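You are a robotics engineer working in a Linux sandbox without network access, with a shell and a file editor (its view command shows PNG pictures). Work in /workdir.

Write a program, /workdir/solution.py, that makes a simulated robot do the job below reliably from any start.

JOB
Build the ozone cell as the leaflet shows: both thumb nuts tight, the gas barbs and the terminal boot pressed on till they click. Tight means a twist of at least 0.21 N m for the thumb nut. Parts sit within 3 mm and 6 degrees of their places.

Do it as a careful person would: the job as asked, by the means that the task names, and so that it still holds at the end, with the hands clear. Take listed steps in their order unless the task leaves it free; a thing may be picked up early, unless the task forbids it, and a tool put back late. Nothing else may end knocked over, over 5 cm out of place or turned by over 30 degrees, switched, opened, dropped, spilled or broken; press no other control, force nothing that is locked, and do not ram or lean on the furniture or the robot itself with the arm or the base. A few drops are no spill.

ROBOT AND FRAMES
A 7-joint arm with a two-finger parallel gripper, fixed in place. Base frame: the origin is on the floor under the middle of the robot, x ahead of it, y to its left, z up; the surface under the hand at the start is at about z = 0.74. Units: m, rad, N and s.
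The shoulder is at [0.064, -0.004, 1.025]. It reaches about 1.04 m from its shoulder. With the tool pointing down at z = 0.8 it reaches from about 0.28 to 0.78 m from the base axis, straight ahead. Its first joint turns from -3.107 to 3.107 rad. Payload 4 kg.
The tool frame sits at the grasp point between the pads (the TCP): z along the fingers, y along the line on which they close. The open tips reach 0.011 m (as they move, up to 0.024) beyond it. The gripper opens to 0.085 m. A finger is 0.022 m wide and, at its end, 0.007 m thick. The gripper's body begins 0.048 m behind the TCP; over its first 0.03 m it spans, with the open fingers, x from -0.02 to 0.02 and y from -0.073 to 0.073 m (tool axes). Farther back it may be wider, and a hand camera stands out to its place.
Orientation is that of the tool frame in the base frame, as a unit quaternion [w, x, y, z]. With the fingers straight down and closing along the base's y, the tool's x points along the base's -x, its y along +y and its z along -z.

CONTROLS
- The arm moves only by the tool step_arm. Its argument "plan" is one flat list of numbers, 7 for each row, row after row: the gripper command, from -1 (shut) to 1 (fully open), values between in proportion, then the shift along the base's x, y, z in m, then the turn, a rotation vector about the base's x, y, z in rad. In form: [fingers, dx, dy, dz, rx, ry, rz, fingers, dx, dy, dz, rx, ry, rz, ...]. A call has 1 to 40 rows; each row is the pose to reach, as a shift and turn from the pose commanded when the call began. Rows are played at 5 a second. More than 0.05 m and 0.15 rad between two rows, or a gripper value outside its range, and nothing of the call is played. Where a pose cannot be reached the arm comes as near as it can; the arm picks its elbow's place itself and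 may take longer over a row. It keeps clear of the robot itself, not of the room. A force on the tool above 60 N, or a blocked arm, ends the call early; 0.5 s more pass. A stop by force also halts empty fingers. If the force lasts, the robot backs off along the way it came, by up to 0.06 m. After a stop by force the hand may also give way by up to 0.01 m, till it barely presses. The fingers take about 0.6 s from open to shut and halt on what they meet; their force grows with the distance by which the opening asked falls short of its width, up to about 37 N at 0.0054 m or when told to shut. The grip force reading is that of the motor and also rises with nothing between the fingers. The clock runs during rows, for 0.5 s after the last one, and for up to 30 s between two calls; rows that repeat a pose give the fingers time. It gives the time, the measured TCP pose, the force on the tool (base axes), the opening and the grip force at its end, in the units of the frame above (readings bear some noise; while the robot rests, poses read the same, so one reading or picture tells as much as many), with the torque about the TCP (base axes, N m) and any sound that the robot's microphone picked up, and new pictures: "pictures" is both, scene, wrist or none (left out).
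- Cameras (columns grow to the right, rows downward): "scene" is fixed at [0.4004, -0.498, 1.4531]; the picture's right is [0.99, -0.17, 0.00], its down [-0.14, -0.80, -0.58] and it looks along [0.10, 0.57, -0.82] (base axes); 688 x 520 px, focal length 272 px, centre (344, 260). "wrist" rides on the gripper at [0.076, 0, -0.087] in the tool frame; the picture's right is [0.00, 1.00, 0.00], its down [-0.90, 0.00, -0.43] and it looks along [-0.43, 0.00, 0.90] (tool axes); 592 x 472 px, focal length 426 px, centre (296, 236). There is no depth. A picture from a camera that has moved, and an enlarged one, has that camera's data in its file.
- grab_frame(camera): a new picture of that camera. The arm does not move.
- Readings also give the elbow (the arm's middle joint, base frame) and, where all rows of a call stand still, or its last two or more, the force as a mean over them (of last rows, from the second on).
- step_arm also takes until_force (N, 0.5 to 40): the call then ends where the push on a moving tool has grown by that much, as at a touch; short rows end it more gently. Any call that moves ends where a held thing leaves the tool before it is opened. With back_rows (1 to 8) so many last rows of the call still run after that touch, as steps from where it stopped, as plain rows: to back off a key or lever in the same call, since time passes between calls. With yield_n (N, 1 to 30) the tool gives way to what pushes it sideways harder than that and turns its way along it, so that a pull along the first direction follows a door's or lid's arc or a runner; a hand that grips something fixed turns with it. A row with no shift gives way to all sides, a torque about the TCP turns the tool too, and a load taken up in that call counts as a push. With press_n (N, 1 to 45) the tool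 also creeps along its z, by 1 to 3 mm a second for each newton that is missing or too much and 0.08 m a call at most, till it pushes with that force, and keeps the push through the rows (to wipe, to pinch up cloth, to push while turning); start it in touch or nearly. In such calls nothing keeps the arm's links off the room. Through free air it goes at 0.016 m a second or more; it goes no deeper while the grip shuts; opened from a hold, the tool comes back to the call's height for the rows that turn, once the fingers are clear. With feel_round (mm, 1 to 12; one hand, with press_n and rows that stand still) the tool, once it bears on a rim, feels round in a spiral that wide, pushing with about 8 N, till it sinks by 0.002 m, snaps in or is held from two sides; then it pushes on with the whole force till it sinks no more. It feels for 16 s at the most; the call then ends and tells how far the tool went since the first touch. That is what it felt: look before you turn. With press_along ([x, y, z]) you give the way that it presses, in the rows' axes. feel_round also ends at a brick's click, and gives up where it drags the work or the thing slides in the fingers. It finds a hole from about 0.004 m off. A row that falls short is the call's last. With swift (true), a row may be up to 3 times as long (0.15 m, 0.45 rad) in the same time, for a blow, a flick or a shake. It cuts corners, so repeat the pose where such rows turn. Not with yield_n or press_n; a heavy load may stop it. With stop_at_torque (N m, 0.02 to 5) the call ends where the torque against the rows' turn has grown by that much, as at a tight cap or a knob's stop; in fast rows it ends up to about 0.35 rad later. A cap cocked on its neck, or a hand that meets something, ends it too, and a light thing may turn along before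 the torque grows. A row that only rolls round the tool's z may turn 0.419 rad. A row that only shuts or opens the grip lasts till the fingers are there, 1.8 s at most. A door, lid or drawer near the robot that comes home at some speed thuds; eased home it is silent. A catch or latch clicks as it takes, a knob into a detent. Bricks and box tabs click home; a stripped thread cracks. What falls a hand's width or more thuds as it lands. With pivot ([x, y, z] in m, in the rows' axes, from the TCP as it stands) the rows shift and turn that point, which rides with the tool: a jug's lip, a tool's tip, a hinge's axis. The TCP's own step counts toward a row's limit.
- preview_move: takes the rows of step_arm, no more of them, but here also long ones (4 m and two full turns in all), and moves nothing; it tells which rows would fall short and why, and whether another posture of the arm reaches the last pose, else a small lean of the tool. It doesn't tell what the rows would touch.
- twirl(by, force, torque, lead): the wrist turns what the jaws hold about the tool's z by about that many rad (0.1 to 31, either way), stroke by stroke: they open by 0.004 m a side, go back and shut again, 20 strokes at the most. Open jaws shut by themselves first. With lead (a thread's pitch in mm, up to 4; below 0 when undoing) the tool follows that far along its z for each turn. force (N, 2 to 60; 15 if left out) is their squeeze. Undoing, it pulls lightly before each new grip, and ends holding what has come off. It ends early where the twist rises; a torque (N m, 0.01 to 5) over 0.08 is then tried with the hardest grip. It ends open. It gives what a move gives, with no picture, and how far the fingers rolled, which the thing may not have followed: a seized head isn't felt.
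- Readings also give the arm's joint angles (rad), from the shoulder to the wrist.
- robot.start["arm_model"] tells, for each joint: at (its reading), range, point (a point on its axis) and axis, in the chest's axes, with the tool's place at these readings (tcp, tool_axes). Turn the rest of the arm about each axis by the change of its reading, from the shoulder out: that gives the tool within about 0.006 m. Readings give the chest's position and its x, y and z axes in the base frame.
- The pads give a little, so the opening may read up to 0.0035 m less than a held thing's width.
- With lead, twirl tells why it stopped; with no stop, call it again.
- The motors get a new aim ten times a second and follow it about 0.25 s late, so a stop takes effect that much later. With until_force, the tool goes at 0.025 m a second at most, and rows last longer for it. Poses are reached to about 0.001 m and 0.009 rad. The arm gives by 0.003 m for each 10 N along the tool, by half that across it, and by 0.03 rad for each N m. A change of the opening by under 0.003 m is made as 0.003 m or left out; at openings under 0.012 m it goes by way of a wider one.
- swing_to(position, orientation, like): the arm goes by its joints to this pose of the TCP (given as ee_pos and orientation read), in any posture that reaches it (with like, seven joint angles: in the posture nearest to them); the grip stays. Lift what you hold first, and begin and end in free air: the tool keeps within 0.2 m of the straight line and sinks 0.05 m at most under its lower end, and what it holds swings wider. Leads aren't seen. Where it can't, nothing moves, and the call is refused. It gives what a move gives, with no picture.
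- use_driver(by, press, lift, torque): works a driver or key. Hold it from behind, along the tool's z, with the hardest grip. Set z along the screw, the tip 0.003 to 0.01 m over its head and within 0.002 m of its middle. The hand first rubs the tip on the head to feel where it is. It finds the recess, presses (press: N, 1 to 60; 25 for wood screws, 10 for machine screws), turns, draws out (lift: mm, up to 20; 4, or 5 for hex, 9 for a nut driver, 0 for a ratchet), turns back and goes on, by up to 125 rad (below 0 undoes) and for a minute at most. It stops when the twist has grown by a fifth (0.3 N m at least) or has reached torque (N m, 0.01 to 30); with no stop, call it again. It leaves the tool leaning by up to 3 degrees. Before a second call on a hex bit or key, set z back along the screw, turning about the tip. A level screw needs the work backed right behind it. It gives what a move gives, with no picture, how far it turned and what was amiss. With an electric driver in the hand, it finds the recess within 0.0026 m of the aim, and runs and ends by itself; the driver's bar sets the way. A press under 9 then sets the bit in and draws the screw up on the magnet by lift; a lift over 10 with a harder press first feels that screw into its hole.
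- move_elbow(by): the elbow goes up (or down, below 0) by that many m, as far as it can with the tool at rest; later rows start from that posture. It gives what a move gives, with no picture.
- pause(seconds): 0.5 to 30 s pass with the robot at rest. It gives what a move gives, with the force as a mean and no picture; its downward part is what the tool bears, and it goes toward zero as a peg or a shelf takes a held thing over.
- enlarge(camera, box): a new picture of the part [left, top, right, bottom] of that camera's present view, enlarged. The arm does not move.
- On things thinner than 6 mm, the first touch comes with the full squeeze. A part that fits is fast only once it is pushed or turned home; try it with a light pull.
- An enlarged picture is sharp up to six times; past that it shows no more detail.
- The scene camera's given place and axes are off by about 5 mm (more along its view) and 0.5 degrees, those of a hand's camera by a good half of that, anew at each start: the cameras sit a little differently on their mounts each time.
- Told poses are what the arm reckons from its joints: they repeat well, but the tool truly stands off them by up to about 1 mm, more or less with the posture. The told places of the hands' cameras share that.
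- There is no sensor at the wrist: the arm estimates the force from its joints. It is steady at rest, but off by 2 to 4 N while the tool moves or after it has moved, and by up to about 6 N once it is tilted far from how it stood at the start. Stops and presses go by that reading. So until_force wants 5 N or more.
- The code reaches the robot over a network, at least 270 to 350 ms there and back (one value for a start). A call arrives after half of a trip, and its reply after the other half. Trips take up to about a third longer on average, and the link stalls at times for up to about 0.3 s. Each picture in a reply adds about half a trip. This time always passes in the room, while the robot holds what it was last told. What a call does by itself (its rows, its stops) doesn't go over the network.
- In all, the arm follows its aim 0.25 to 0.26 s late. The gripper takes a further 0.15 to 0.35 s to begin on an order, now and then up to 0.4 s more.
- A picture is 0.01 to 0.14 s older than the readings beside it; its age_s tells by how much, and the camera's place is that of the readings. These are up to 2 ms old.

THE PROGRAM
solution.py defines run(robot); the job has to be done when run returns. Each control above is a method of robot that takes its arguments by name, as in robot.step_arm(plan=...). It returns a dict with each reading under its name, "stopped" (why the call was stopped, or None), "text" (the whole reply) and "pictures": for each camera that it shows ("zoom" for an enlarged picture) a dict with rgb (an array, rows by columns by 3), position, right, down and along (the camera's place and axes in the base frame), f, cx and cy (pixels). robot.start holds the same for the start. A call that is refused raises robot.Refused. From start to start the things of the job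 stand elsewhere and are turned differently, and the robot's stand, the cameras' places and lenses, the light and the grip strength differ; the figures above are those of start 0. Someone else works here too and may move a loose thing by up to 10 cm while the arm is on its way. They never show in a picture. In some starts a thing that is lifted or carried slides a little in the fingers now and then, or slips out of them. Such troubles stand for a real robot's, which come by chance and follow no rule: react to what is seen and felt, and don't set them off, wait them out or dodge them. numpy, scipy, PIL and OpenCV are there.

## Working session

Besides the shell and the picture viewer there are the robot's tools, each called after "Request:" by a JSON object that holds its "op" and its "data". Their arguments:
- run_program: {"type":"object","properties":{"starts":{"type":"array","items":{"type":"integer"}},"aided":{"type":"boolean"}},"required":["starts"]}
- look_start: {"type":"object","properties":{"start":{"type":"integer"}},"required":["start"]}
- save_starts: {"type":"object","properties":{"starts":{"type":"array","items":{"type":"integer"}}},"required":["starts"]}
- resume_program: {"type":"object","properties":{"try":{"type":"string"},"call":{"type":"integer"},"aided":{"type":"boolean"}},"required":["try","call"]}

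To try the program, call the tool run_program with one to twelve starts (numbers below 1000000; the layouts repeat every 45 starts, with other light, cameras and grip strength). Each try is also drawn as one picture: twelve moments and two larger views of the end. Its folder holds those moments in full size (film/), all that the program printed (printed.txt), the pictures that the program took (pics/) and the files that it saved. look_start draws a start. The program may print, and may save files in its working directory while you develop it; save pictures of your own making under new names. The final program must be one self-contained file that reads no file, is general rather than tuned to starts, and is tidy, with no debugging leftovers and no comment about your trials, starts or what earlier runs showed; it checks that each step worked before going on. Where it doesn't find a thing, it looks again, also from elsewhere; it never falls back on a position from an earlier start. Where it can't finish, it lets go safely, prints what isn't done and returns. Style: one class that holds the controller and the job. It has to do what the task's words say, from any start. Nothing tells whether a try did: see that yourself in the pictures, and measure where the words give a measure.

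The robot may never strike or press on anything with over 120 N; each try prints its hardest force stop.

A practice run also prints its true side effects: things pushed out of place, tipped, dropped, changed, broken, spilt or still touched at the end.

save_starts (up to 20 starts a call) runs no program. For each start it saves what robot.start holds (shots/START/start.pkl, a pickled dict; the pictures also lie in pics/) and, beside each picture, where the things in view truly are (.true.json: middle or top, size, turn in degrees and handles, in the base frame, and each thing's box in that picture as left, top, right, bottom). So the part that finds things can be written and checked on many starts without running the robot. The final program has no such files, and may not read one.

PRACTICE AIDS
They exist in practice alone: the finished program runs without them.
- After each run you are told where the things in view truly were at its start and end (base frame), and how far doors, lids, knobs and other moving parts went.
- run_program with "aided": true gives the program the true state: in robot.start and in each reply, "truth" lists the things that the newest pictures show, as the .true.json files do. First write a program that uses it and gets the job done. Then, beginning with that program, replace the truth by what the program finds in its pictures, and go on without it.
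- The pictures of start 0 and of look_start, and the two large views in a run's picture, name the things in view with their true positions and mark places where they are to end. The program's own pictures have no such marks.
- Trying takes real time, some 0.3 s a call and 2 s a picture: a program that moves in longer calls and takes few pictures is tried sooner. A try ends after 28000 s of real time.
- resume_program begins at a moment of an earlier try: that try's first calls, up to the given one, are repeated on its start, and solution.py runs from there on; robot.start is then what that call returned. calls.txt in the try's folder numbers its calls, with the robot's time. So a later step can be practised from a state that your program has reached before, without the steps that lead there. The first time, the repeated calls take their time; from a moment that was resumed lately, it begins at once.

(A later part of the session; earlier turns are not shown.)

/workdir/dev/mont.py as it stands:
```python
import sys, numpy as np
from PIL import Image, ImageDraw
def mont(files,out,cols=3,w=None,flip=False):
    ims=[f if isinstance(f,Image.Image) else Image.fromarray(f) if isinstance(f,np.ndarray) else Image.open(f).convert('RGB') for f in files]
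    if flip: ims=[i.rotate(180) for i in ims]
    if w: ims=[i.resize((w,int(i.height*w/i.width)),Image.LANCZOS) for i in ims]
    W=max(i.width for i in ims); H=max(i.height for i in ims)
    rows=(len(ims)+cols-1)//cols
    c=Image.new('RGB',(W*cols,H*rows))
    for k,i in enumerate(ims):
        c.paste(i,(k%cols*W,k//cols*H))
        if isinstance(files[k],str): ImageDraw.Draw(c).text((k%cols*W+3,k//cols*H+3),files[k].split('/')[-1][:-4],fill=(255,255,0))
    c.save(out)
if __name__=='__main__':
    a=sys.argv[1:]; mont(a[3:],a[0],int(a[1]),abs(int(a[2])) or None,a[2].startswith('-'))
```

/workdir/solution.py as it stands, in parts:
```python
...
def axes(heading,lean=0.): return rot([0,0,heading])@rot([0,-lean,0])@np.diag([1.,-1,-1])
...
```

View /tmp/a.png

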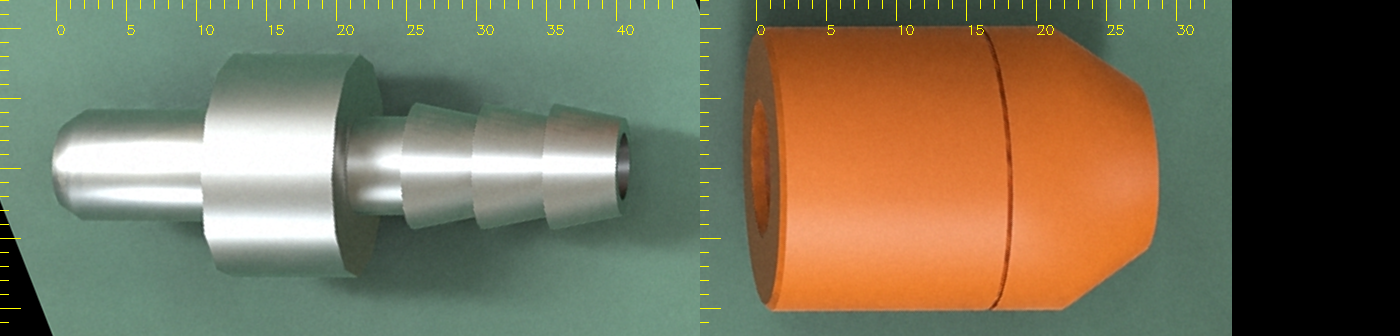

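```bash
cd /workdir
mkdir -p src; cat > src/00_head.py <<'EOF'
"""Builds the ozone cell of the leaflet: stack, head, thumb nuts, boot, barbs and fan.

Every part has a simple solid model. Parts are found by colour and outline in the hand camera's
pictures, and located by fitting the model's edges. The same models keep the hand clear of things.
Poses are 4 x 4 matrices in the base frame; model sizes are in mm, everything else is in m and rad.
"""
from types import SimpleNamespace

import cv2
import numpy as np
from scipy.spatial.transform import Rotation

MM = 0.001
TABLE = 0.74
SHOULDER = np.array([0.06, 0.0, 1.025])
UPPER_ARM, FOREARM, HAND = 0.4208, 0.3143, 0.3096
JOINT_LIMITS = np.array([3.05, 2.2, 3.05, 2.53, 3.05, 2.04, 3.05])
OPEN = 0.085


def pose(shift=(0, 0, 0), turn=(0, 0, 0)):
    matrix = np.eye(4)
    matrix[:3, :3] = Rotation.from_rotvec(np.array(turn, float)).as_matrix()
    matrix[:3, 3] = shift
    return matrix


def spin(angle):
    return pose(turn=(0, 0, angle))


def lifted(matrix, height):
    return pose((0, 0, height)) @ matrix


def carry(matrix, points):
    return np.asarray(points, float) @ matrix[:3, :3].T + matrix[:3, 3]


def turn_between(start, end):
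    return Rotation.from_matrix(end[:3, :3] @ start[:3, :3].T).as_rotvec()


def gap(first, second):
    """The distance between two poses, seen from above."""
    return float(np.linalg.norm(first[:2, 3] - second[:2, 3]))


def unit(vectors):
    return vectors / (np.linalg.norm(vectors, axis=-1, keepdims=True) + 1e-12)


def lathe(profile, x=0, y=0):
    """The cones (x, y, z0, z1, r0, r1) of a turned profile of (radius, height) corners."""
    return [(x, y, z0, z1, r0, r1) for (r0, z0), (r1, z1) in zip(profile, profile[1:]) if z1 > z0]


def shape(cones=(), boxes=(), bores=()):
    """A model of cones, boxes (x0, x1, y0, y1, z0, z1) and rims of holes (x, y, z, radius)."""
    cones, bores = np.reshape(cones, (-1, 6)) * MM, np.reshape(bores, (-1, 4)) * MM
    boxes = np.sort(np.reshape(boxes, (-1, 3, 2)), axis=2) * MM
    angles = np.linspace(0, 2 * np.pi, 20, endpoint=False)
    hulls = [np.array([(x + r * np.cos(a), y + r * np.sin(a), z) for z, r in ((z0, r0), (z1, r1)) for a in angles])
             for x, y, z0, z1, r0, r1 in cones]
    hulls += [np.array([(x, y, z) for x in box[0] for y in box[1] for z in box[2]]) for box in boxes]
    corners = np.vstack(hulls)
    middle = (corners.min(0) + corners.max(0)) / 2
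    return SimpleNamespace(cones=cones, boxes=boxes, bores=bores, hulls=hulls, corners=corners, middle=middle,
                           radius=np.linalg.norm(corners - middle, axis=1).max())


def ring(outer, inner, height):
    return shape(lathe([(outer, 0), (outer, height)]), bores=[(0, 0, 0, inner), (0, 0, height, inner)])


# The cell's frame lies on the table under the electrode: x along the posts, y toward the fan.
POST = [(7, 20), (7, 121), (4, 121), (4, 156.5), (3, 158)]
ELECTRODE = [(8, 20), (8, 136), (6.5, 138), (3, 138), (3, 150.5), (2.2, 152)]
SHAPES = {
    'base': shape(lathe(POST, -68) + lathe(POST, 68) + lathe(ELECTRODE),
                  [(-90, 90, -50, 80, 0, 20)] + [box for s in (-1, 1) for box in (
                      (31 * s, 35 * s, 48, 72, 20, 46), (22 * s, 31 * s, 48, 51.5, 20, 46),
                      (22 * s, 31 * s, 68.5, 72, 20, 46))]),
    'seal': ring(17, 9, 8),
    'tube': ring(12, 9, 84),
    'disc': ring(28, 13, 10),
    'spacer': ring(19, 13, 8),
    'nut': ring(15, 4.3, 14),
    'head': shape(lathe([(10, 16), (10, 21)], -34) + lathe([(10, 16), (10, 21)], 34), [(-86, 86, -22, 22, 0, 16)],
                  [(0, 0, 16, 9), (-68, 0, 16, 4.8), (68, 0, 16, 4.8), (-34, 0, 21, 5.5), (34, 0, 21, 5.5)]),
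    'barb': shape(lathe([(2.7, 0), (4, 1.5), (4, 12), (8, 12), (8, 22), (3.5, 22), (3.5, 25), (4.5, 25), (3.5, 30),
                         (4.5, 30), (3.5, 35), (4.5, 35), (3.4, 40)])),
    'boot': shape(lathe([(10, 0), (10, 21), (5.7, 28)]), bores=[(0, 0, 0, 5)]),
    'fan': shape(boxes=[(-30, 30, -7.5, 7.5, 0, 60)]),
    'block': shape(boxes=[(-90, 90, -26, 26, 0, 24)]),
}
EOF
cat > src/30_edges.py <<'EOF'

    # ------------------------------------------------------------------ fitting models to pictures

    @staticmethod
    def distance(model, where, points):
        """The signed distance of points from a model that stands at a pose."""
        local = (points - where[:3, 3]) @ where[:3, :3]
        best = np.full(local.shape[:-1], np.inf)
        for x, y, z0, z1, r0, r1 in model.cones:
            z = local[..., 2]
            side = np.hypot(local[..., 0] - x, local[..., 1] - y) - np.interp(z, (z0, z1), (r0, r1))
            end = np.maximum(z0 - z, z - z1)
            best = np.minimum(best, np.hypot(side.clip(0), end.clip(0)) + np.maximum(side, end).clip(None, 0))
        for box in model.boxes:
            out = np.abs(local - box.mean(1)) - np.ptp(box, axis=1) / 2
            best = np.minimum(best, np.linalg.norm(out.clip(0), axis=-1) + out.max(-1).clip(None, 0))
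        return best

    def outline(self, view, model, where, screens=()):
        """Points on the model's edges that the view can see, and their tangents, in the model's frame."""
        eye = carry(np.linalg.inv(where), self.camera(view)[:3, 3])
        circles, lines = {tuple(bore) for bore in model.bores}, []
        for x, y, z0, z1, r0, r1 in model.cones:
            circles |= {(x, y, z0, r0), (x, y, z1, r1)}
            away = np.hypot(eye[0] - x, eye[1] - y)
            width = r0 + (r1 - r0) * (eye[2] - z0) / (z1 - z0)
            if abs(width) < away:
                for angle in np.arctan2(eye[1] - y, eye[0] - x) + np.array([-1, 1]) * np.arccos(width / away):
                    lines.append([(x + r * np.cos(angle), y + r * np.sin(angle), z) for z, r in ((z0, r0), (z1, r1))])
        for corners in model.hulls[len(model.cones):]:
            lines += [corners[[i, i + bit]] for bit in (1, 2, 4) for i in range(8) if not i & bit]
        points, tangents = [], []
        for x, y, z, r in sorted(circles):
            angles = np.linspace(0, 2 * np.pi, int(500 * r ** 0.5), endpoint=False)
            points.append(np.c_[x + r * np.cos(angles), y + r * np.sin(angles), np.full(len(angles), z)])
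            tangents.append(np.c_[-np.sin(angles), np.cos(angles), 0 * angles])
        for start, end in np.array(lines).reshape(-1, 2, 3):
            count = max(2, int(110 * np.linalg.norm(end - start) ** 0.5))
            points.append(start + np.outer((np.arange(count) + 1) / (count + 1), end - start))
            tangents.append(np.tile(unit(end - start), (count, 1)))
        points, tangents = np.vstack(points), np.vstack(tangents)
        pixels = self.project(view, carry(where, points))
        seen = np.all((pixels > 5) & (pixels < np.array(view.rgb.shape[1::-1]) - 6), axis=1)
        seen &= np.linalg.norm(np.cross(unit(eye - points), tangents), axis=1) > 0.2
        steps = np.cumsum(np.minimum(0.0005 * 1.15 ** np.arange(60), 0.005))
        for other, at in [(model, where), *screens]:
            rays = carry(where, points[seen, None] + unit(eye - points[seen])[:, None] * steps[:, None])
            seen[seen] = self.distance(other, at, rays).min(1) > (-0.00012 if other is model else 0.0008)
        return points[seen], tangents[seen]

    def normals(self, view, where, points, tangents):
        """The pixels of edge points, and the directions across the edges there."""
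        pixels = self.project(view, carry(where, points))
        along = unit(self.project(view, carry(where, points + 1e-4 * tangents)) - pixels)
        return pixels, along[:, ::-1] * [-1, 1]

    @staticmethod
    def match(view, pixels, normals, reach):
        """For each pixel: how far along its normal the likeliest edge lies, and whether there is one."""
        offsets = np.arange(-reach - 1.5, reach + 1.6, 0.5)
        grid = pixels[:, None] + normals[:, None] * offsets[:, None]
        strip = sum(cv2.remap(view.smooth, (grid + side * normals[:, None, ::-1] * [-1, 1]).astype(np.float32), None,
                              cv2.INTER_CUBIC, borderMode=cv2.BORDER_REPLICATE) for side in (-1, 0, 1)) / 3
        slope = np.linalg.norm(strip[:, 2:] - strip[:, :-2], axis=2)
        before, here, after = slope[:, :-2], slope[:, 1:-1], slope[:, 2:]
        merit = np.sqrt(here) * np.exp(-(offsets[2:-2] / reach) ** 2)
        merit *= (here >= before) & (here > after) & (here > view.grain)
        best = np.arange(len(pixels)), merit.argmax(1)
        fine = 0.25 * (before[best] - after[best]) / np.minimum(before[best] - 2 * here[best] + after[best], -1e-6)
        return offsets[2:-2][best[1]] + fine.clip(-0.5, 0.5), merit[best] > 0

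    @staticmethod
    def nudged(model, where, twist, axes):
        """The pose after a shift and a turn about the model's middle, both given in some axes."""
        middle = carry(where, model.middle)
        return pose(middle + axes @ twist[:3], axes @ twist[3:]) @ pose(-middle) @ where

    def fit(self, views, model, where, spread, axes=np.eye(3), screens=(), reach=4.0, calibrate=False):
        """Moves a model onto the edges in the views; returns its pose and the share of its edges found.

        spread tells how far the pose may be off: shifts and turns along the axes. To calibrate is to
        correct the hand camera's mount as well."""
        spread = np.r_[np.maximum(spread, 1e-7), np.repeat([0.004, 0.008], 3) if calibrate else []]
        moved, support = np.zeros(len(spread)), 0.0
        for step, radius in enumerate(np.maximum(reach * 0.75 ** np.arange(9), 1.5)):
            if step % 4 == 0:
                edges = [self.outline(view, model, where, [*screens, *view.screens]) for view in views]
            rows, misses, found = [], [], []
            for view, (points, tangents) in zip(views, edges):
                if len(points) < 12:
                    continue
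                pixels, normals = self.normals(view, where, points, tangents)
                miss, there = self.match(view, pixels, normals, round(2 * radius) / 2)
                camera, world = self.camera(view), carry(where, points)
                local = (world - camera[:3, 3]) @ camera[:3, :3]
                pull = np.c_[normals, -(normals * local[:, :2]).sum(1) / local[:, 2]] * view.f / local[:, 2:]
                push = pull @ camera[:3, :3].T
                row = [push @ axes, np.cross(world - carry(where, model.middle), push) @ axes]
                rows.append(np.hstack(row + ([-pull, -np.cross(local, pull)] if calibrate else [])))
                misses.append(miss)
                found.append(there)
            if not rows:
                return where, 0.0
            rows, misses, found = np.vstack(rows), np.concatenate(misses), np.concatenate(found)
            change = np.zeros(len(spread))
            for _ in range(4):
                left = misses - rows @ change
                weight = found / (1 + (left / (0.3 * radius)) ** 2) ** 2 * min(1.0, 150 * len(views) / len(rows))
                change = np.linalg.solve(rows.T @ (weight[:, None] * rows) + np.diag(spread ** -2),
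                                         rows.T @ (weight * misses) - moved / spread ** 2)
            moved += change
            where = self.nudged(model, where, change[:6], axes)
            if calibrate:
                self.mount = self.mount @ pose(change[6:9], change[9:])
            support = float(np.mean(found * np.exp(-(misses - rows @ change) ** 2)))
        return where, support

    def seek(self, view, model, where, spread, axes=np.eye(3), screens=()):
        """Like fit, for a pose that may be far off: first tries many poses within the spread."""
        spread = np.asarray(spread, float)
        points, tangents = self.outline(view, model, where, [*screens, *view.screens])
        if len(points) < 12:
            return where, 0.0
        points, tangents = (values[::1 + len(points) // 250] for values in (points, tangents))
        normals = self.normals(view, where, points, tangents)[1]
        sectors = np.round(np.arctan2(normals[:, 1], normals[:, 0]) * 8 / np.pi).astype(int) % 8
        middle = carry(where, model.middle)
        arms = carry(where, points) - middle
        dice = np.random.default_rng(0)
        twists = np.vstack([np.zeros(6), dice.normal(size=(5000, 6)) * spread])
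        for blur, shrink in ((2, 0.25), (1, 0.1), (0, 0)):
            turns = Rotation.from_rotvec(twists[:, 3:] @ axes.T).as_matrix()
            pixels = self.project(view, middle + (twists[:, :3] @ axes.T)[:, None] + arms @ turns.transpose(0, 2, 1))
            u, v = (np.round(pixels[..., k]).clip(0, view.rgb.shape[1 - k] - 1).astype(int) for k in (0, 1))
            merit = self.edge_maps(view)[blur][sectors, v, u].mean(1)
            merit -= 0.004 * ((twists / np.maximum(spread, 1e-7)) ** 2).sum(1)
            best = twists[np.argsort(-merit)[:25]]
            twists = np.vstack([best, np.repeat(best, 60, axis=0) + dice.normal(size=(1500, 6)) * spread * shrink])
        starts = (where, self.nudged(model, where, best[0], axes))
        return max((self.fit([view], model, start, spread, axes, screens, 3.0) for start in starts), key=lambda f: f[1])

    @staticmethod
    def edge_maps(view):
        """How clearly an edge of each of eight directions passes near a pixel, for three tolerances."""
        if view.maps is None:
            dx, dy = (cv2.Sobel(view.smooth, cv2.CV_32F, k, 1 - k, scale=1 / 8) for k in (1, 0))
            slopes = [np.linalg.norm(dx * np.float32(np.cos(a)) + dy * np.float32(np.sin(a)), axis=2)
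                      for a in np.arange(8) * np.pi / 8]
            sharp = [np.tanh((slopes[k] - slopes[k - 4]).clip(0) / (2.5 * view.grain)) for k in range(8)]
            view.maps = [np.array([cv2.blur(cv2.dilate(one, np.ones((size, size))), (size, size)) for one in sharp])
                         for size in (1, 3, 5)]
        return view.maps
EOF
cat > src/20_camera.py <<'EOF'

    # ------------------------------------------------------------------ the hand camera

    def look(self, at=None, size=0.0):
        """A new picture of the hand camera: all of it, or enlarged about a point to show a given size."""
        if at is None:
            picture = self.robot.grab_frame(camera='wrist')['pictures']['wrist']
        else:
            lens = SimpleNamespace(**{**vars(self.lens), 'told': self.tool @ self.lens.told})
            depth = np.linalg.norm(self.camera(lens)[:3, 3] - at)
            half = lens.size / 2 * np.clip(size * lens.f / depth / lens.size[1], 0.25, 0.9)
            middle = np.clip(self.project(lens, at), half, lens.size - half)
            box = [int(value) for value in np.r_[middle - half, middle + half]]
            picture = self.robot.enlarge(camera='wrist', box=box)['pictures']['zoom']
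        return self.prepare(picture, self.tool, self.width)

    @staticmethod
    def told_pose(picture):
        told = pose(picture['position'])
        told[:3, :3] = Rotation.from_matrix(np.c_[picture['right'], picture['down'], picture['along']]).as_matrix()
        return told

    def prepare(self, picture, tool, width):
        rgb = np.asarray(picture['rgb'])
        smooth = cv2.GaussianBlur(rgb.astype(np.float32), (0, 0), 0.7)
        smooth -= 0.5 * smooth.mean(2, keepdims=True)
        grain = np.median(np.linalg.norm(smooth[:, 2:] - smooth[:, :-2], axis=2))
        return SimpleNamespace(rgb=rgb, smooth=smooth, grain=max(1.2, 1.2 * grain), maps=None, f=picture['f'],
                               centre=np.array([picture['cx'], picture['cy']]) - 0.5, told=self.told_pose(picture),
                               screens=[(self.hand_shape(width), tool)])

    def camera(self, view):
        return view.told @ self.mount

    def project(self, view, points):
        camera = self.camera(view)
        local = (np.asarray(points) - camera[:3, 3]) @ camera[:3, :3]
        return view.centre + view.f * local[..., :2] / np.maximum(local[..., 2:], 0.005)

    def on_level(self, view, pixels, height):
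        """Where the rays through pixels meet a level plane."""
        camera = self.camera(view)
        flat = (np.asarray(pixels, float) - view.centre) / view.f
        rays = flat @ camera[:3, :2].T + camera[:3, 2]
        return camera[:3, 3] + rays * (height - camera[2, 3]) / np.minimum(rays[..., 2:], -0.01)

    def silhouette(self, view, model, where, corner=(0, 0), size=None):
        """The pixels that a model covers, in the whole picture or in a window of it."""
        mask = np.zeros(view.rgb.shape[:2] if size is None else size, np.uint8)
        for hull in model.hulls:
            pixels = (self.project(view, carry(where, hull)) - corner).clip(-2e4, 2e4)
            cv2.fillConvexPoly(mask, cv2.convexHull(np.round(pixels * 8).astype(np.int32)), 1, shift=3)
        return mask

    @staticmethod
    def tip_reach(width):
        """How far the fingertips stand beyond the tool's frame at an opening."""
        return float(np.interp(width, (0.015, 0.038, 0.056, 0.07, 0.085), (0.024, 0.0226, 0.02, 0.0162, 0.011)))

    def hand_shape(self, width):
        """The fingers at an opening, with the hand's body, its cameras and the wrist."""
        jaw, tip = width / 2 / MM, self.tip_reach(width) / MM
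        boxes = [box for s in (-1, 1) for box in (
            (-11, 11, s * jaw, s * (jaw + 7.3), tip - 38, tip), (-11, 11, s * jaw, s * (jaw + 12), tip - 38, tip - 14),
            (-17, 17, s * jaw, s * (jaw + 30), tip - 62, tip - 36))]
        boxes += [(-20, 20, -max(jaw + 31, 64), max(jaw + 31, 64), -100, -48), (-54, -30, -20, 20, -140, -85),
                  (35, 80, -10, 10, -135, -105), (40, 90, -48, 48, -182, -140)]
        return shape(lathe([(47, -360), (47, -150), (40, -150), (40, -80)]), boxes)
EOF
cat > dev/off.py <<'EOF'
"offline helpers"
import sys,glob,pickle,json,numpy as np,cv2
from PIL import Image
sys.path[:0]=['/workdir','/workdir/dev']
np.set_printoptions(precision=2,suppress=True,linewidth=170)
from mont import mont
import cell as C
from cell import *
def blank():
    c=C.OzoneCell.__new__(C.OzoneCell); c.mount=np.eye(4); c.things=[]; c.fitted=[]; c.cell=None; c.mat=None; c.heights=None; c.held=None
    return c
def T_of(p):
    T=pose(p['tcp']); T[:3,:3]=p['R']; return T
def data():
    for f in sorted(glob.glob('/workdir/runs/008_start*/data.pkl'),key=lambda f:int(f.split('start')[1].split('/')[0])): yield int(f.split('start')[1].split('/')[0]),pickle.load(open(f,'rb'))
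def true_cell(D):
    b=[t for t in D['truth'] if t['name']=='cell base'][0]
    return pose((*b['centre'][:2],TABLE),(0,0,np.radians(b['yaw'])))@pose((0,-0.015,0))
def overlay(c,v,items,scale=2,crop=True,screens=(),pad=12):
    im=cv2.resize(v.rgb,None,fx=scale,fy=scale,interpolation=cv2.INTER_CUBIC); allp=[]
    for m,T in items:
        m=SHAPES[m] if isinstance(m,str) else m
        P,t=c.outline(v,m,T,[*screens,*v.screens])
        if not len(P): continue
        px,n=c.normals(v,T,P,t); miss,ok=c.match(v,px,n,1.5); allp.append(px)
        for p,k in zip(px,ok&(abs(miss)<0.8)): cv2.circle(im,tuple(np.round(((p+.5)*scale-.5)*8).astype(int)),6,(0,255,0) if k else (255,0,255),-1,shift=3)
    if crop and allp:
        a=np.vstack(allp); l,t=np.maximum(a.min(0)-pad,0)*scale; r,b=(a.max(0)+pad)*scale; im=im[int(t):int(b),int(l):int(r)]
    return im
def loadpic(path):
    p=json.load(open(path+'.json')); p['rgb']=np.array(Image.open(path+'.png').convert('RGB')); return p
EOF
cat > src/10_init.py <<'EOF'


class OzoneCell:
    """The controller and the job."""
EOF
cat > build.sh <<'EOF'
#!/bin/bash
cd /workdir; cat src/*.py > cell.py; cp cell.py solution.py
if [ -n "$1" ]; then cat "$@" >> solution.py; fi
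python3 -m py_compile solution.py
EOF
chmod +x build.sh; ./build.sh; cat > dev/t_cal.py <<'EOF'
from off import *
import time
ims=[]
for s,D in data():
    c=blank(); V=[c.prepare(p,T_of(p),0.085) for p in D['base']]; T0=true_cell(D); m=SHAPES['base']; t=time.time()
    T=T0
    for reach in (10,5,3):
        T,sup=c.fit(V,m,T,[.004,.004,.0003,1e-4,1e-4,.03],reach=reach,calibrate=True)
    each=[c.fit([v],m,T,[.002]*3+[1e-4,1e-4,.01],reach=2)[0] for v in V]
    print(s,round(sup,2),(T[:3,3]-T0[:3,3])*1000,np.degrees(turn_between(T0,T))[2].round(2),'mount',c.mount[:3,3]*1000,np.degrees(turn_between(np.eye(4),c.mount)),'scatter',np.std([e[:3,3] for e in each],0)*1000,round(time.time()-t,1))
    if s in (1,5): ims.append(overlay(c,V[1],[('base',T)],2.6))
mont(ims,'/tmp/a.png',2)
EOF
cd dev; python3 t_cal.py
```

```text
1 0.66 [-0.53 -0.16  0.05] -0.15 mount [ 1.84 -3.27  7.03] [-0.41 -0.14 -0.09] scatter [0.14 0.07 0.08] 8.0
2 0.66 [-0.61  1.82 -0.03] -0.7 mount [-2.07 -2.85 -6.68] [ 0.24  0.04 -0.  ] scatter [0.08 0.04 0.21] 8.5
4 0.67 [-0.03 -1.64 -0.02] 0.12 mount [-0.36 -1.35 -5.16] [-0.26 -0.09 -0.04] scatter [0.03 0.11 0.12] 8.0
5 0.67 [ 0.61 -0.98  0.01] -0.77 mount [-0.22 -2.81 -0.32] [-0.1  -0.08 -0.08] scatter [0.04 0.05 0.11] 8.1
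8 0.64 [-1.7  -1.86 -0.01] -0.65 mount [-3.69 -0.07 -1.37] [-0.32 -0.03 -0.01] scatter [0.09 0.06 0.16] 7.9
12 0.67 [ 1.27  0.92 -0.  ] -0.1 mount [2.08 1.13 0.28] [-0.2  -0.14 -0.13] scatter [0.08 0.03 0.3 ] 7.7
15 0.62 [ 0.51 -0.67 -0.01] 0.09 mount [ 0.79  0.88 -0.71] [-0.06  0.06  0.02] scatter [0.09 0.13 0.3 ] 7.8
17 0.67 [ 1.11  0.34 -0.01] 0.15 mount [-0.54 -0.71 -4.  ] [ 0.09 -0.15 -0.03] scatter [0.11 0.03 0.29] 7.4
```

View /tmp/a.png

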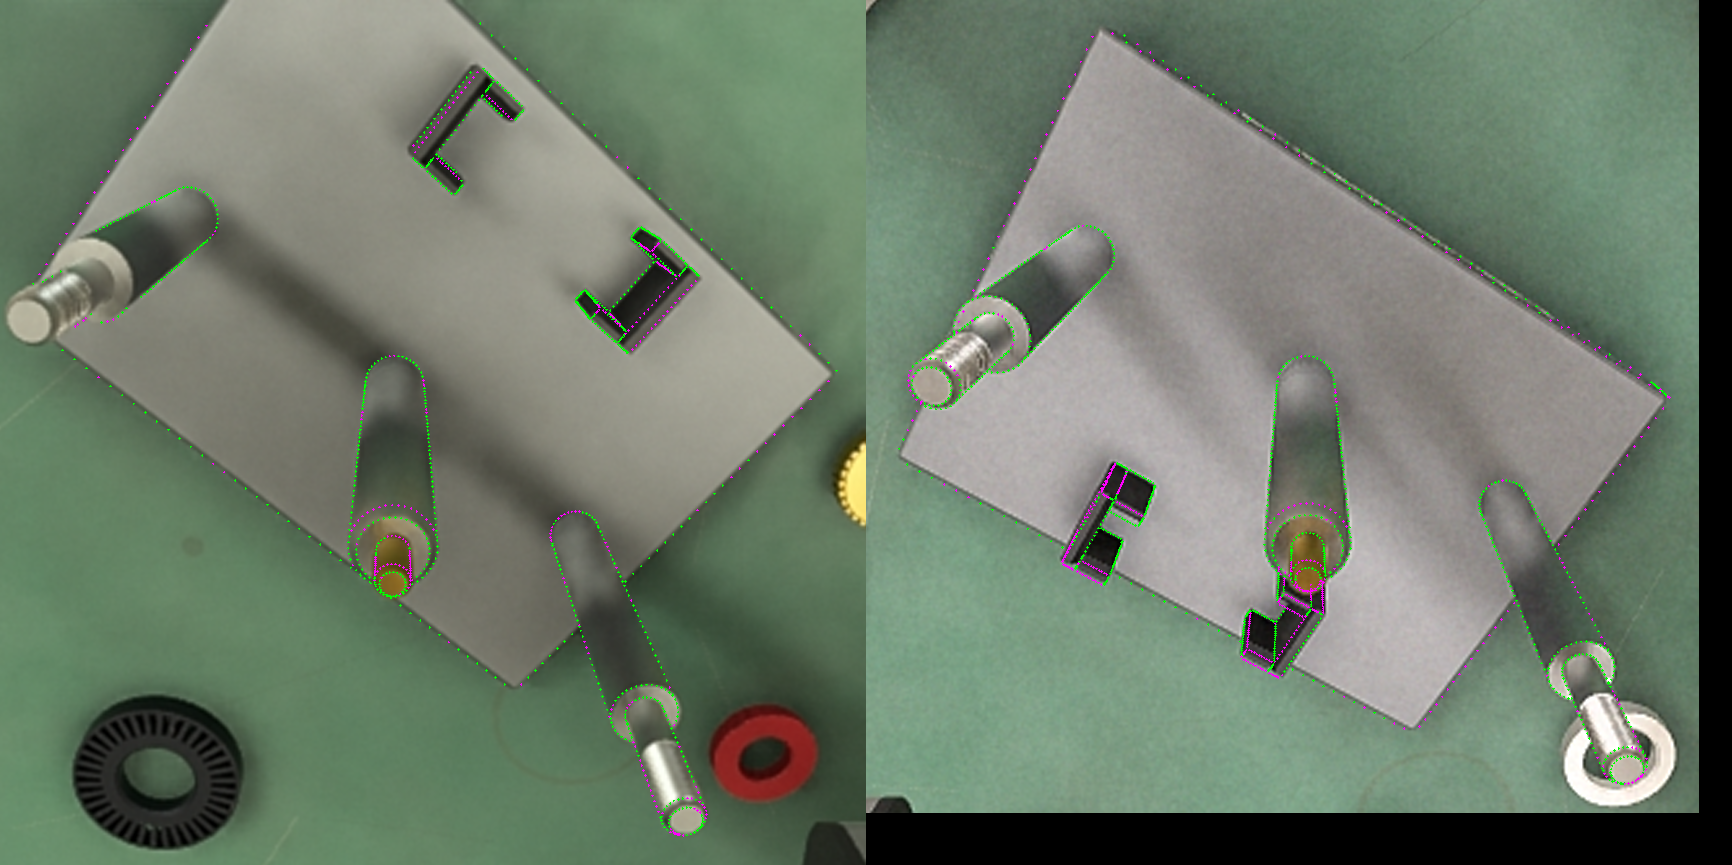

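```bash
cd /workdir/dev; cat > dims.py <<'EOF'
from off import *
def gather(c,v,m,T,G,reach=2.0):
    P,t=c.outline(v,m,T,v.screens)
    if len(P)<5: return
    px,n=c.normals(v,T,P,t); miss,ok=c.match(v,px,n,reach)
    cs=np.vstack([m.cones[:,:2],m.bores[:,:2]]) if len(m.cones)+len(m.bores) else np.zeros((0,2))
    for p,tt,q,nn,e,k in zip(P,t,px,n,miss,ok):
        if not k: continue
        key=None
        if len(cs):
            d=np.linalg.norm(cs-p[:2],axis=1); j=d.argmin(); rad=np.r_[(p[:2]-cs[j])/d[j],0]
            if abs(tt[2])<1e-6 and abs(rad@tt)<1e-6 and (abs(tt[:2]).max()<0.9999): key=('rim',abs(round(cs[j,0]*1e3)),round(p[2]*1e3,1),round(d[j]*1e3,1)); B=[rad,np.array([0,0,1.])]
            elif abs(tt[2])>0.3:
                for cn in m.cones:
                    if np.allclose(cn[:2],cs[j]) and cn[2]<p[2]<cn[3] and abs(d[j]-np.interp(p[2],cn[2:4],cn[4:6]))<1e-6: key=('side',abs(round(cs[j,0]*1e3)),round(cn[2]*1e3,1),round(cn[4]*1e3,1)); B=[rad,np.zeros(3)]
        if key is None:
            a=abs(tt).argmax(); o=[i for i in range(3) if i!=a]
            if not any(np.all(np.isclose(b[o],p[o,None]).any(1)) for b in m.boxes): continue
            pp=p*[np.sign(p[0]),1,1]; key=('box','xyz'[o[0]]+'xyz'[o[1]],*np.round(pp[o]*1e3,1).tolist()); B=[np.eye(3)[i]*(np.sign(p[0]) if i==0 else 1) for i in o]
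        G.setdefault(key,[]).append([(c.project(v,carry(T,p+b*1e-3))-q)@nn for b in B]+[e])
def report(G):
    for k in sorted(G,key=str):
        A=np.array(G[k])
        if len(A)<25: continue
        x=np.zeros(2)
        for _ in range(10):
            w=1/(1+((A[:,2]-A[:,:2]@x)/0.5)**2)**2; x=np.linalg.solve(A[:,:2].T@(w[:,None]*A[:,:2])+np.eye(2)*1.0,A[:,:2].T@(w*A[:,2]))
        print(*[float(i) if not isinstance(i,str) else i for i in k],'n',len(A),x,round(w.mean(),2),end=' | ')
    print()
if __name__=='__main__':
    G={}; m=SHAPES['base']
    for s,D in data():
        c=blank(); V=[c.prepare(p,T_of(p),0.085) for p in D['base']]; T=true_cell(D)
        for reach in (10,3): T,sup=c.fit(V,m,T,[.004,.004,.0003,.002,.002,.03],reach=reach,calibrate=True)
        print(round(sup,2),np.degrees(turn_between(true_cell(D),T)),end=' ')
        for v in V: gather(c,v,m,T,G,2.5)
    print(); report(G)
EOF
python3 dims.py; cat > /tmp/z.py <<'EOF'
import sys; sys.path.insert(0,'/workdir/dev')
from off import *
c=blank(); d='/workdir/runs/004_start0/pics/'
V=[c.prepare(loadpic(d+n),pose((9,9,9)),.085) for n in ('007_zoom','011_zoom','012_zoom','013_zoom')]
T=pose((.624,-.1,TABLE),(0,0,-np.pi/2))@pose((0,-.015,0)); m=SHAPES['base']
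for r in (12,6,3): T,s=c.fit(V[:2],m,T,[.003,.003,.001,.002,.002,.02],reach=r,calibrate=True)
print(s,c.mount[:3,3]*1e3)
T1=c.fit([V[2],V[3]],m,T,[.0005]*3+[1e-4]*3,reach=6)[0]
mont([overlay(c,V[0],[(m,T)],3,False)[950:1250,500:1250],overlay(c,V[1],[(m,T)],3,False)[380:680,600:1350],overlay(c,V[2],[(m,T1)],2,False)[380:680,200:950],overlay(c,V[3],[(m,T1)],2,False)[500:800,200:950]],'/tmp/a.png',2)
EOF
python3 /tmp/z.py
```

```text
0.65 [-0.   -0.01 -0.11] 0.41 [ 0.01 -0.02 -0.78] 0.66 [-0.06 -0.03  0.15] 0.66 [-0.02 -0.05 -0.76] 0.64 [-0.01  0.04 -0.65] 0.67 [-0.01 -0.05 -0.08] 0.62 [0.02 0.01 0.08] 0.67 [-0.03  0.03  0.15] 
box xy 22.0 48.0 n 751 [0.01 0.03] 0.54 | box xy 22.0 51.5 n 546 [-0.1   0.22] 0.63 | box xy 22.0 68.5 n 802 [ 0.06 -0.35] 0.45 | box xy 22.0 72.0 n 539 [-0.06 -0.11] 0.72 | box xy 31.0 48.0 n 896 [ 0.08 -0.04] 0.33 | box xy 31.0 51.5 n 143 [-0.05  0.54] 0.59 | box xy 31.0 68.5 n 534 [-0.39 -0.59] 0.49 | box xy 31.0 72.0 n 118 [-0.22 -0.12] 0.41 | box xy 35.0 48.0 n 664 [0.95 0.16] 0.61 | box xy 35.0 72.0 n 301 [0.93 0.05] 0.62 | box xy 90.0 -50.0 n 206 [-0.47 -0.01] 0.43 | box xy 90.0 80.0 n 30 [-0.11 -0.56] 0.57 | box xz 22.0 20.0 n 413 [-0.03  0.72] 0.6 | box xz 22.0 46.0 n 755 [-0.09 -1.3 ] 0.49 | box xz 31.0 20.0 n 385 [ 0.15 -0.29] 0.49 | box xz 31.0 46.0 n 1846 [-0.   -1.03] 0.39 | box xz 35.0 20.0 n 477 [0.89 0.65] 0.56 | box xz 35.0 46.0 n 1083 [ 0.96 -1.23] 0.5 | box xz 90.0 20.0 n 1993 [ 0.12 -1.79] 0.21 | box yz -50.0 0.0 n 383 [-0.08  0.17] 0.45 | box yz -50.0 20.0 n 1412 [0.94 0.67] 0.45 | box yz 48.0 20.0 n 677 [0.06 0.68] 0.56 | box yz 48.0 46.0 n 1012 [-0.   -1.58] 0.54 | box yz 51.5 20.0 n 166 [ 0.13 -0.11] 0.63 | box yz 51.5 46.0 n 617 [ 0.21 -2.45] 0.27 | box yz 68.5 20.0 n 545 [-0.18  0.53] 0.53 | box yz 68.5 46.0 n 628 [-0.1   2.69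] 0.26 | box yz 72.0 20.0 n 72 [ 0.1  -0.03] 0.89 | box yz 72.0 46.0 n 1012 [ 0.   -1.83] 0.5 | box yz 80.0 20.0 n 1189 [-0.71  1.09] 0.4 | rim 0.0 136.0 8.0 n 1009 [0.04 0.02] 0.38 | rim 0.0 138.0 3.0 n 477 [0.3  0.16] 0.55 | rim 0.0 138.0 6.5 n 967 [0.03 0.18] 0.56 | rim 0.0 150.5 3.0 n 812 [ 0.42 -0.53] 0.36 | rim 0.0 152.0 2.2 n 686 [0.23 0.29] 0.63 | rim 0.0 20.0 8.0 n 664 [-0.15  0.2 ] 0.49 | rim 68.0 121.0 4.0 n 717 [-0.17  0.26] 0.43 | rim 68.0 121.0 7.0 n 1365 [0.03 0.3 ] 0.55 | rim 68.0 156.5 4.0 n 1083 [-0.22 -0.15] 0.34 | rim 68.0 158.0 3.0 n 1006 [-0.02 -0.38] 0.43 | rim 68.0 20.0 7.0 n 1327 [-0.07  0.74] 0.53 | side 0.0 138.0 3.0 n 762 [ 0.36 -0.  ] 0.64 | side 0.0 20.0 8.0 n 2336 [-0.06 -0.  ] 0.69 | side 68.0 121.0 4.0 n 1648 [-0.09  0.  ] 0.46 | side 68.0 156.5 4.0 n 220 [-0.16 -0.  ] 0.33 | side 68.0 20.0 7.0 n 3151 [-0.1 -0. ] 0.64 | 
0.5935008354497264 [ 0.25  1.73 -3.01]
```

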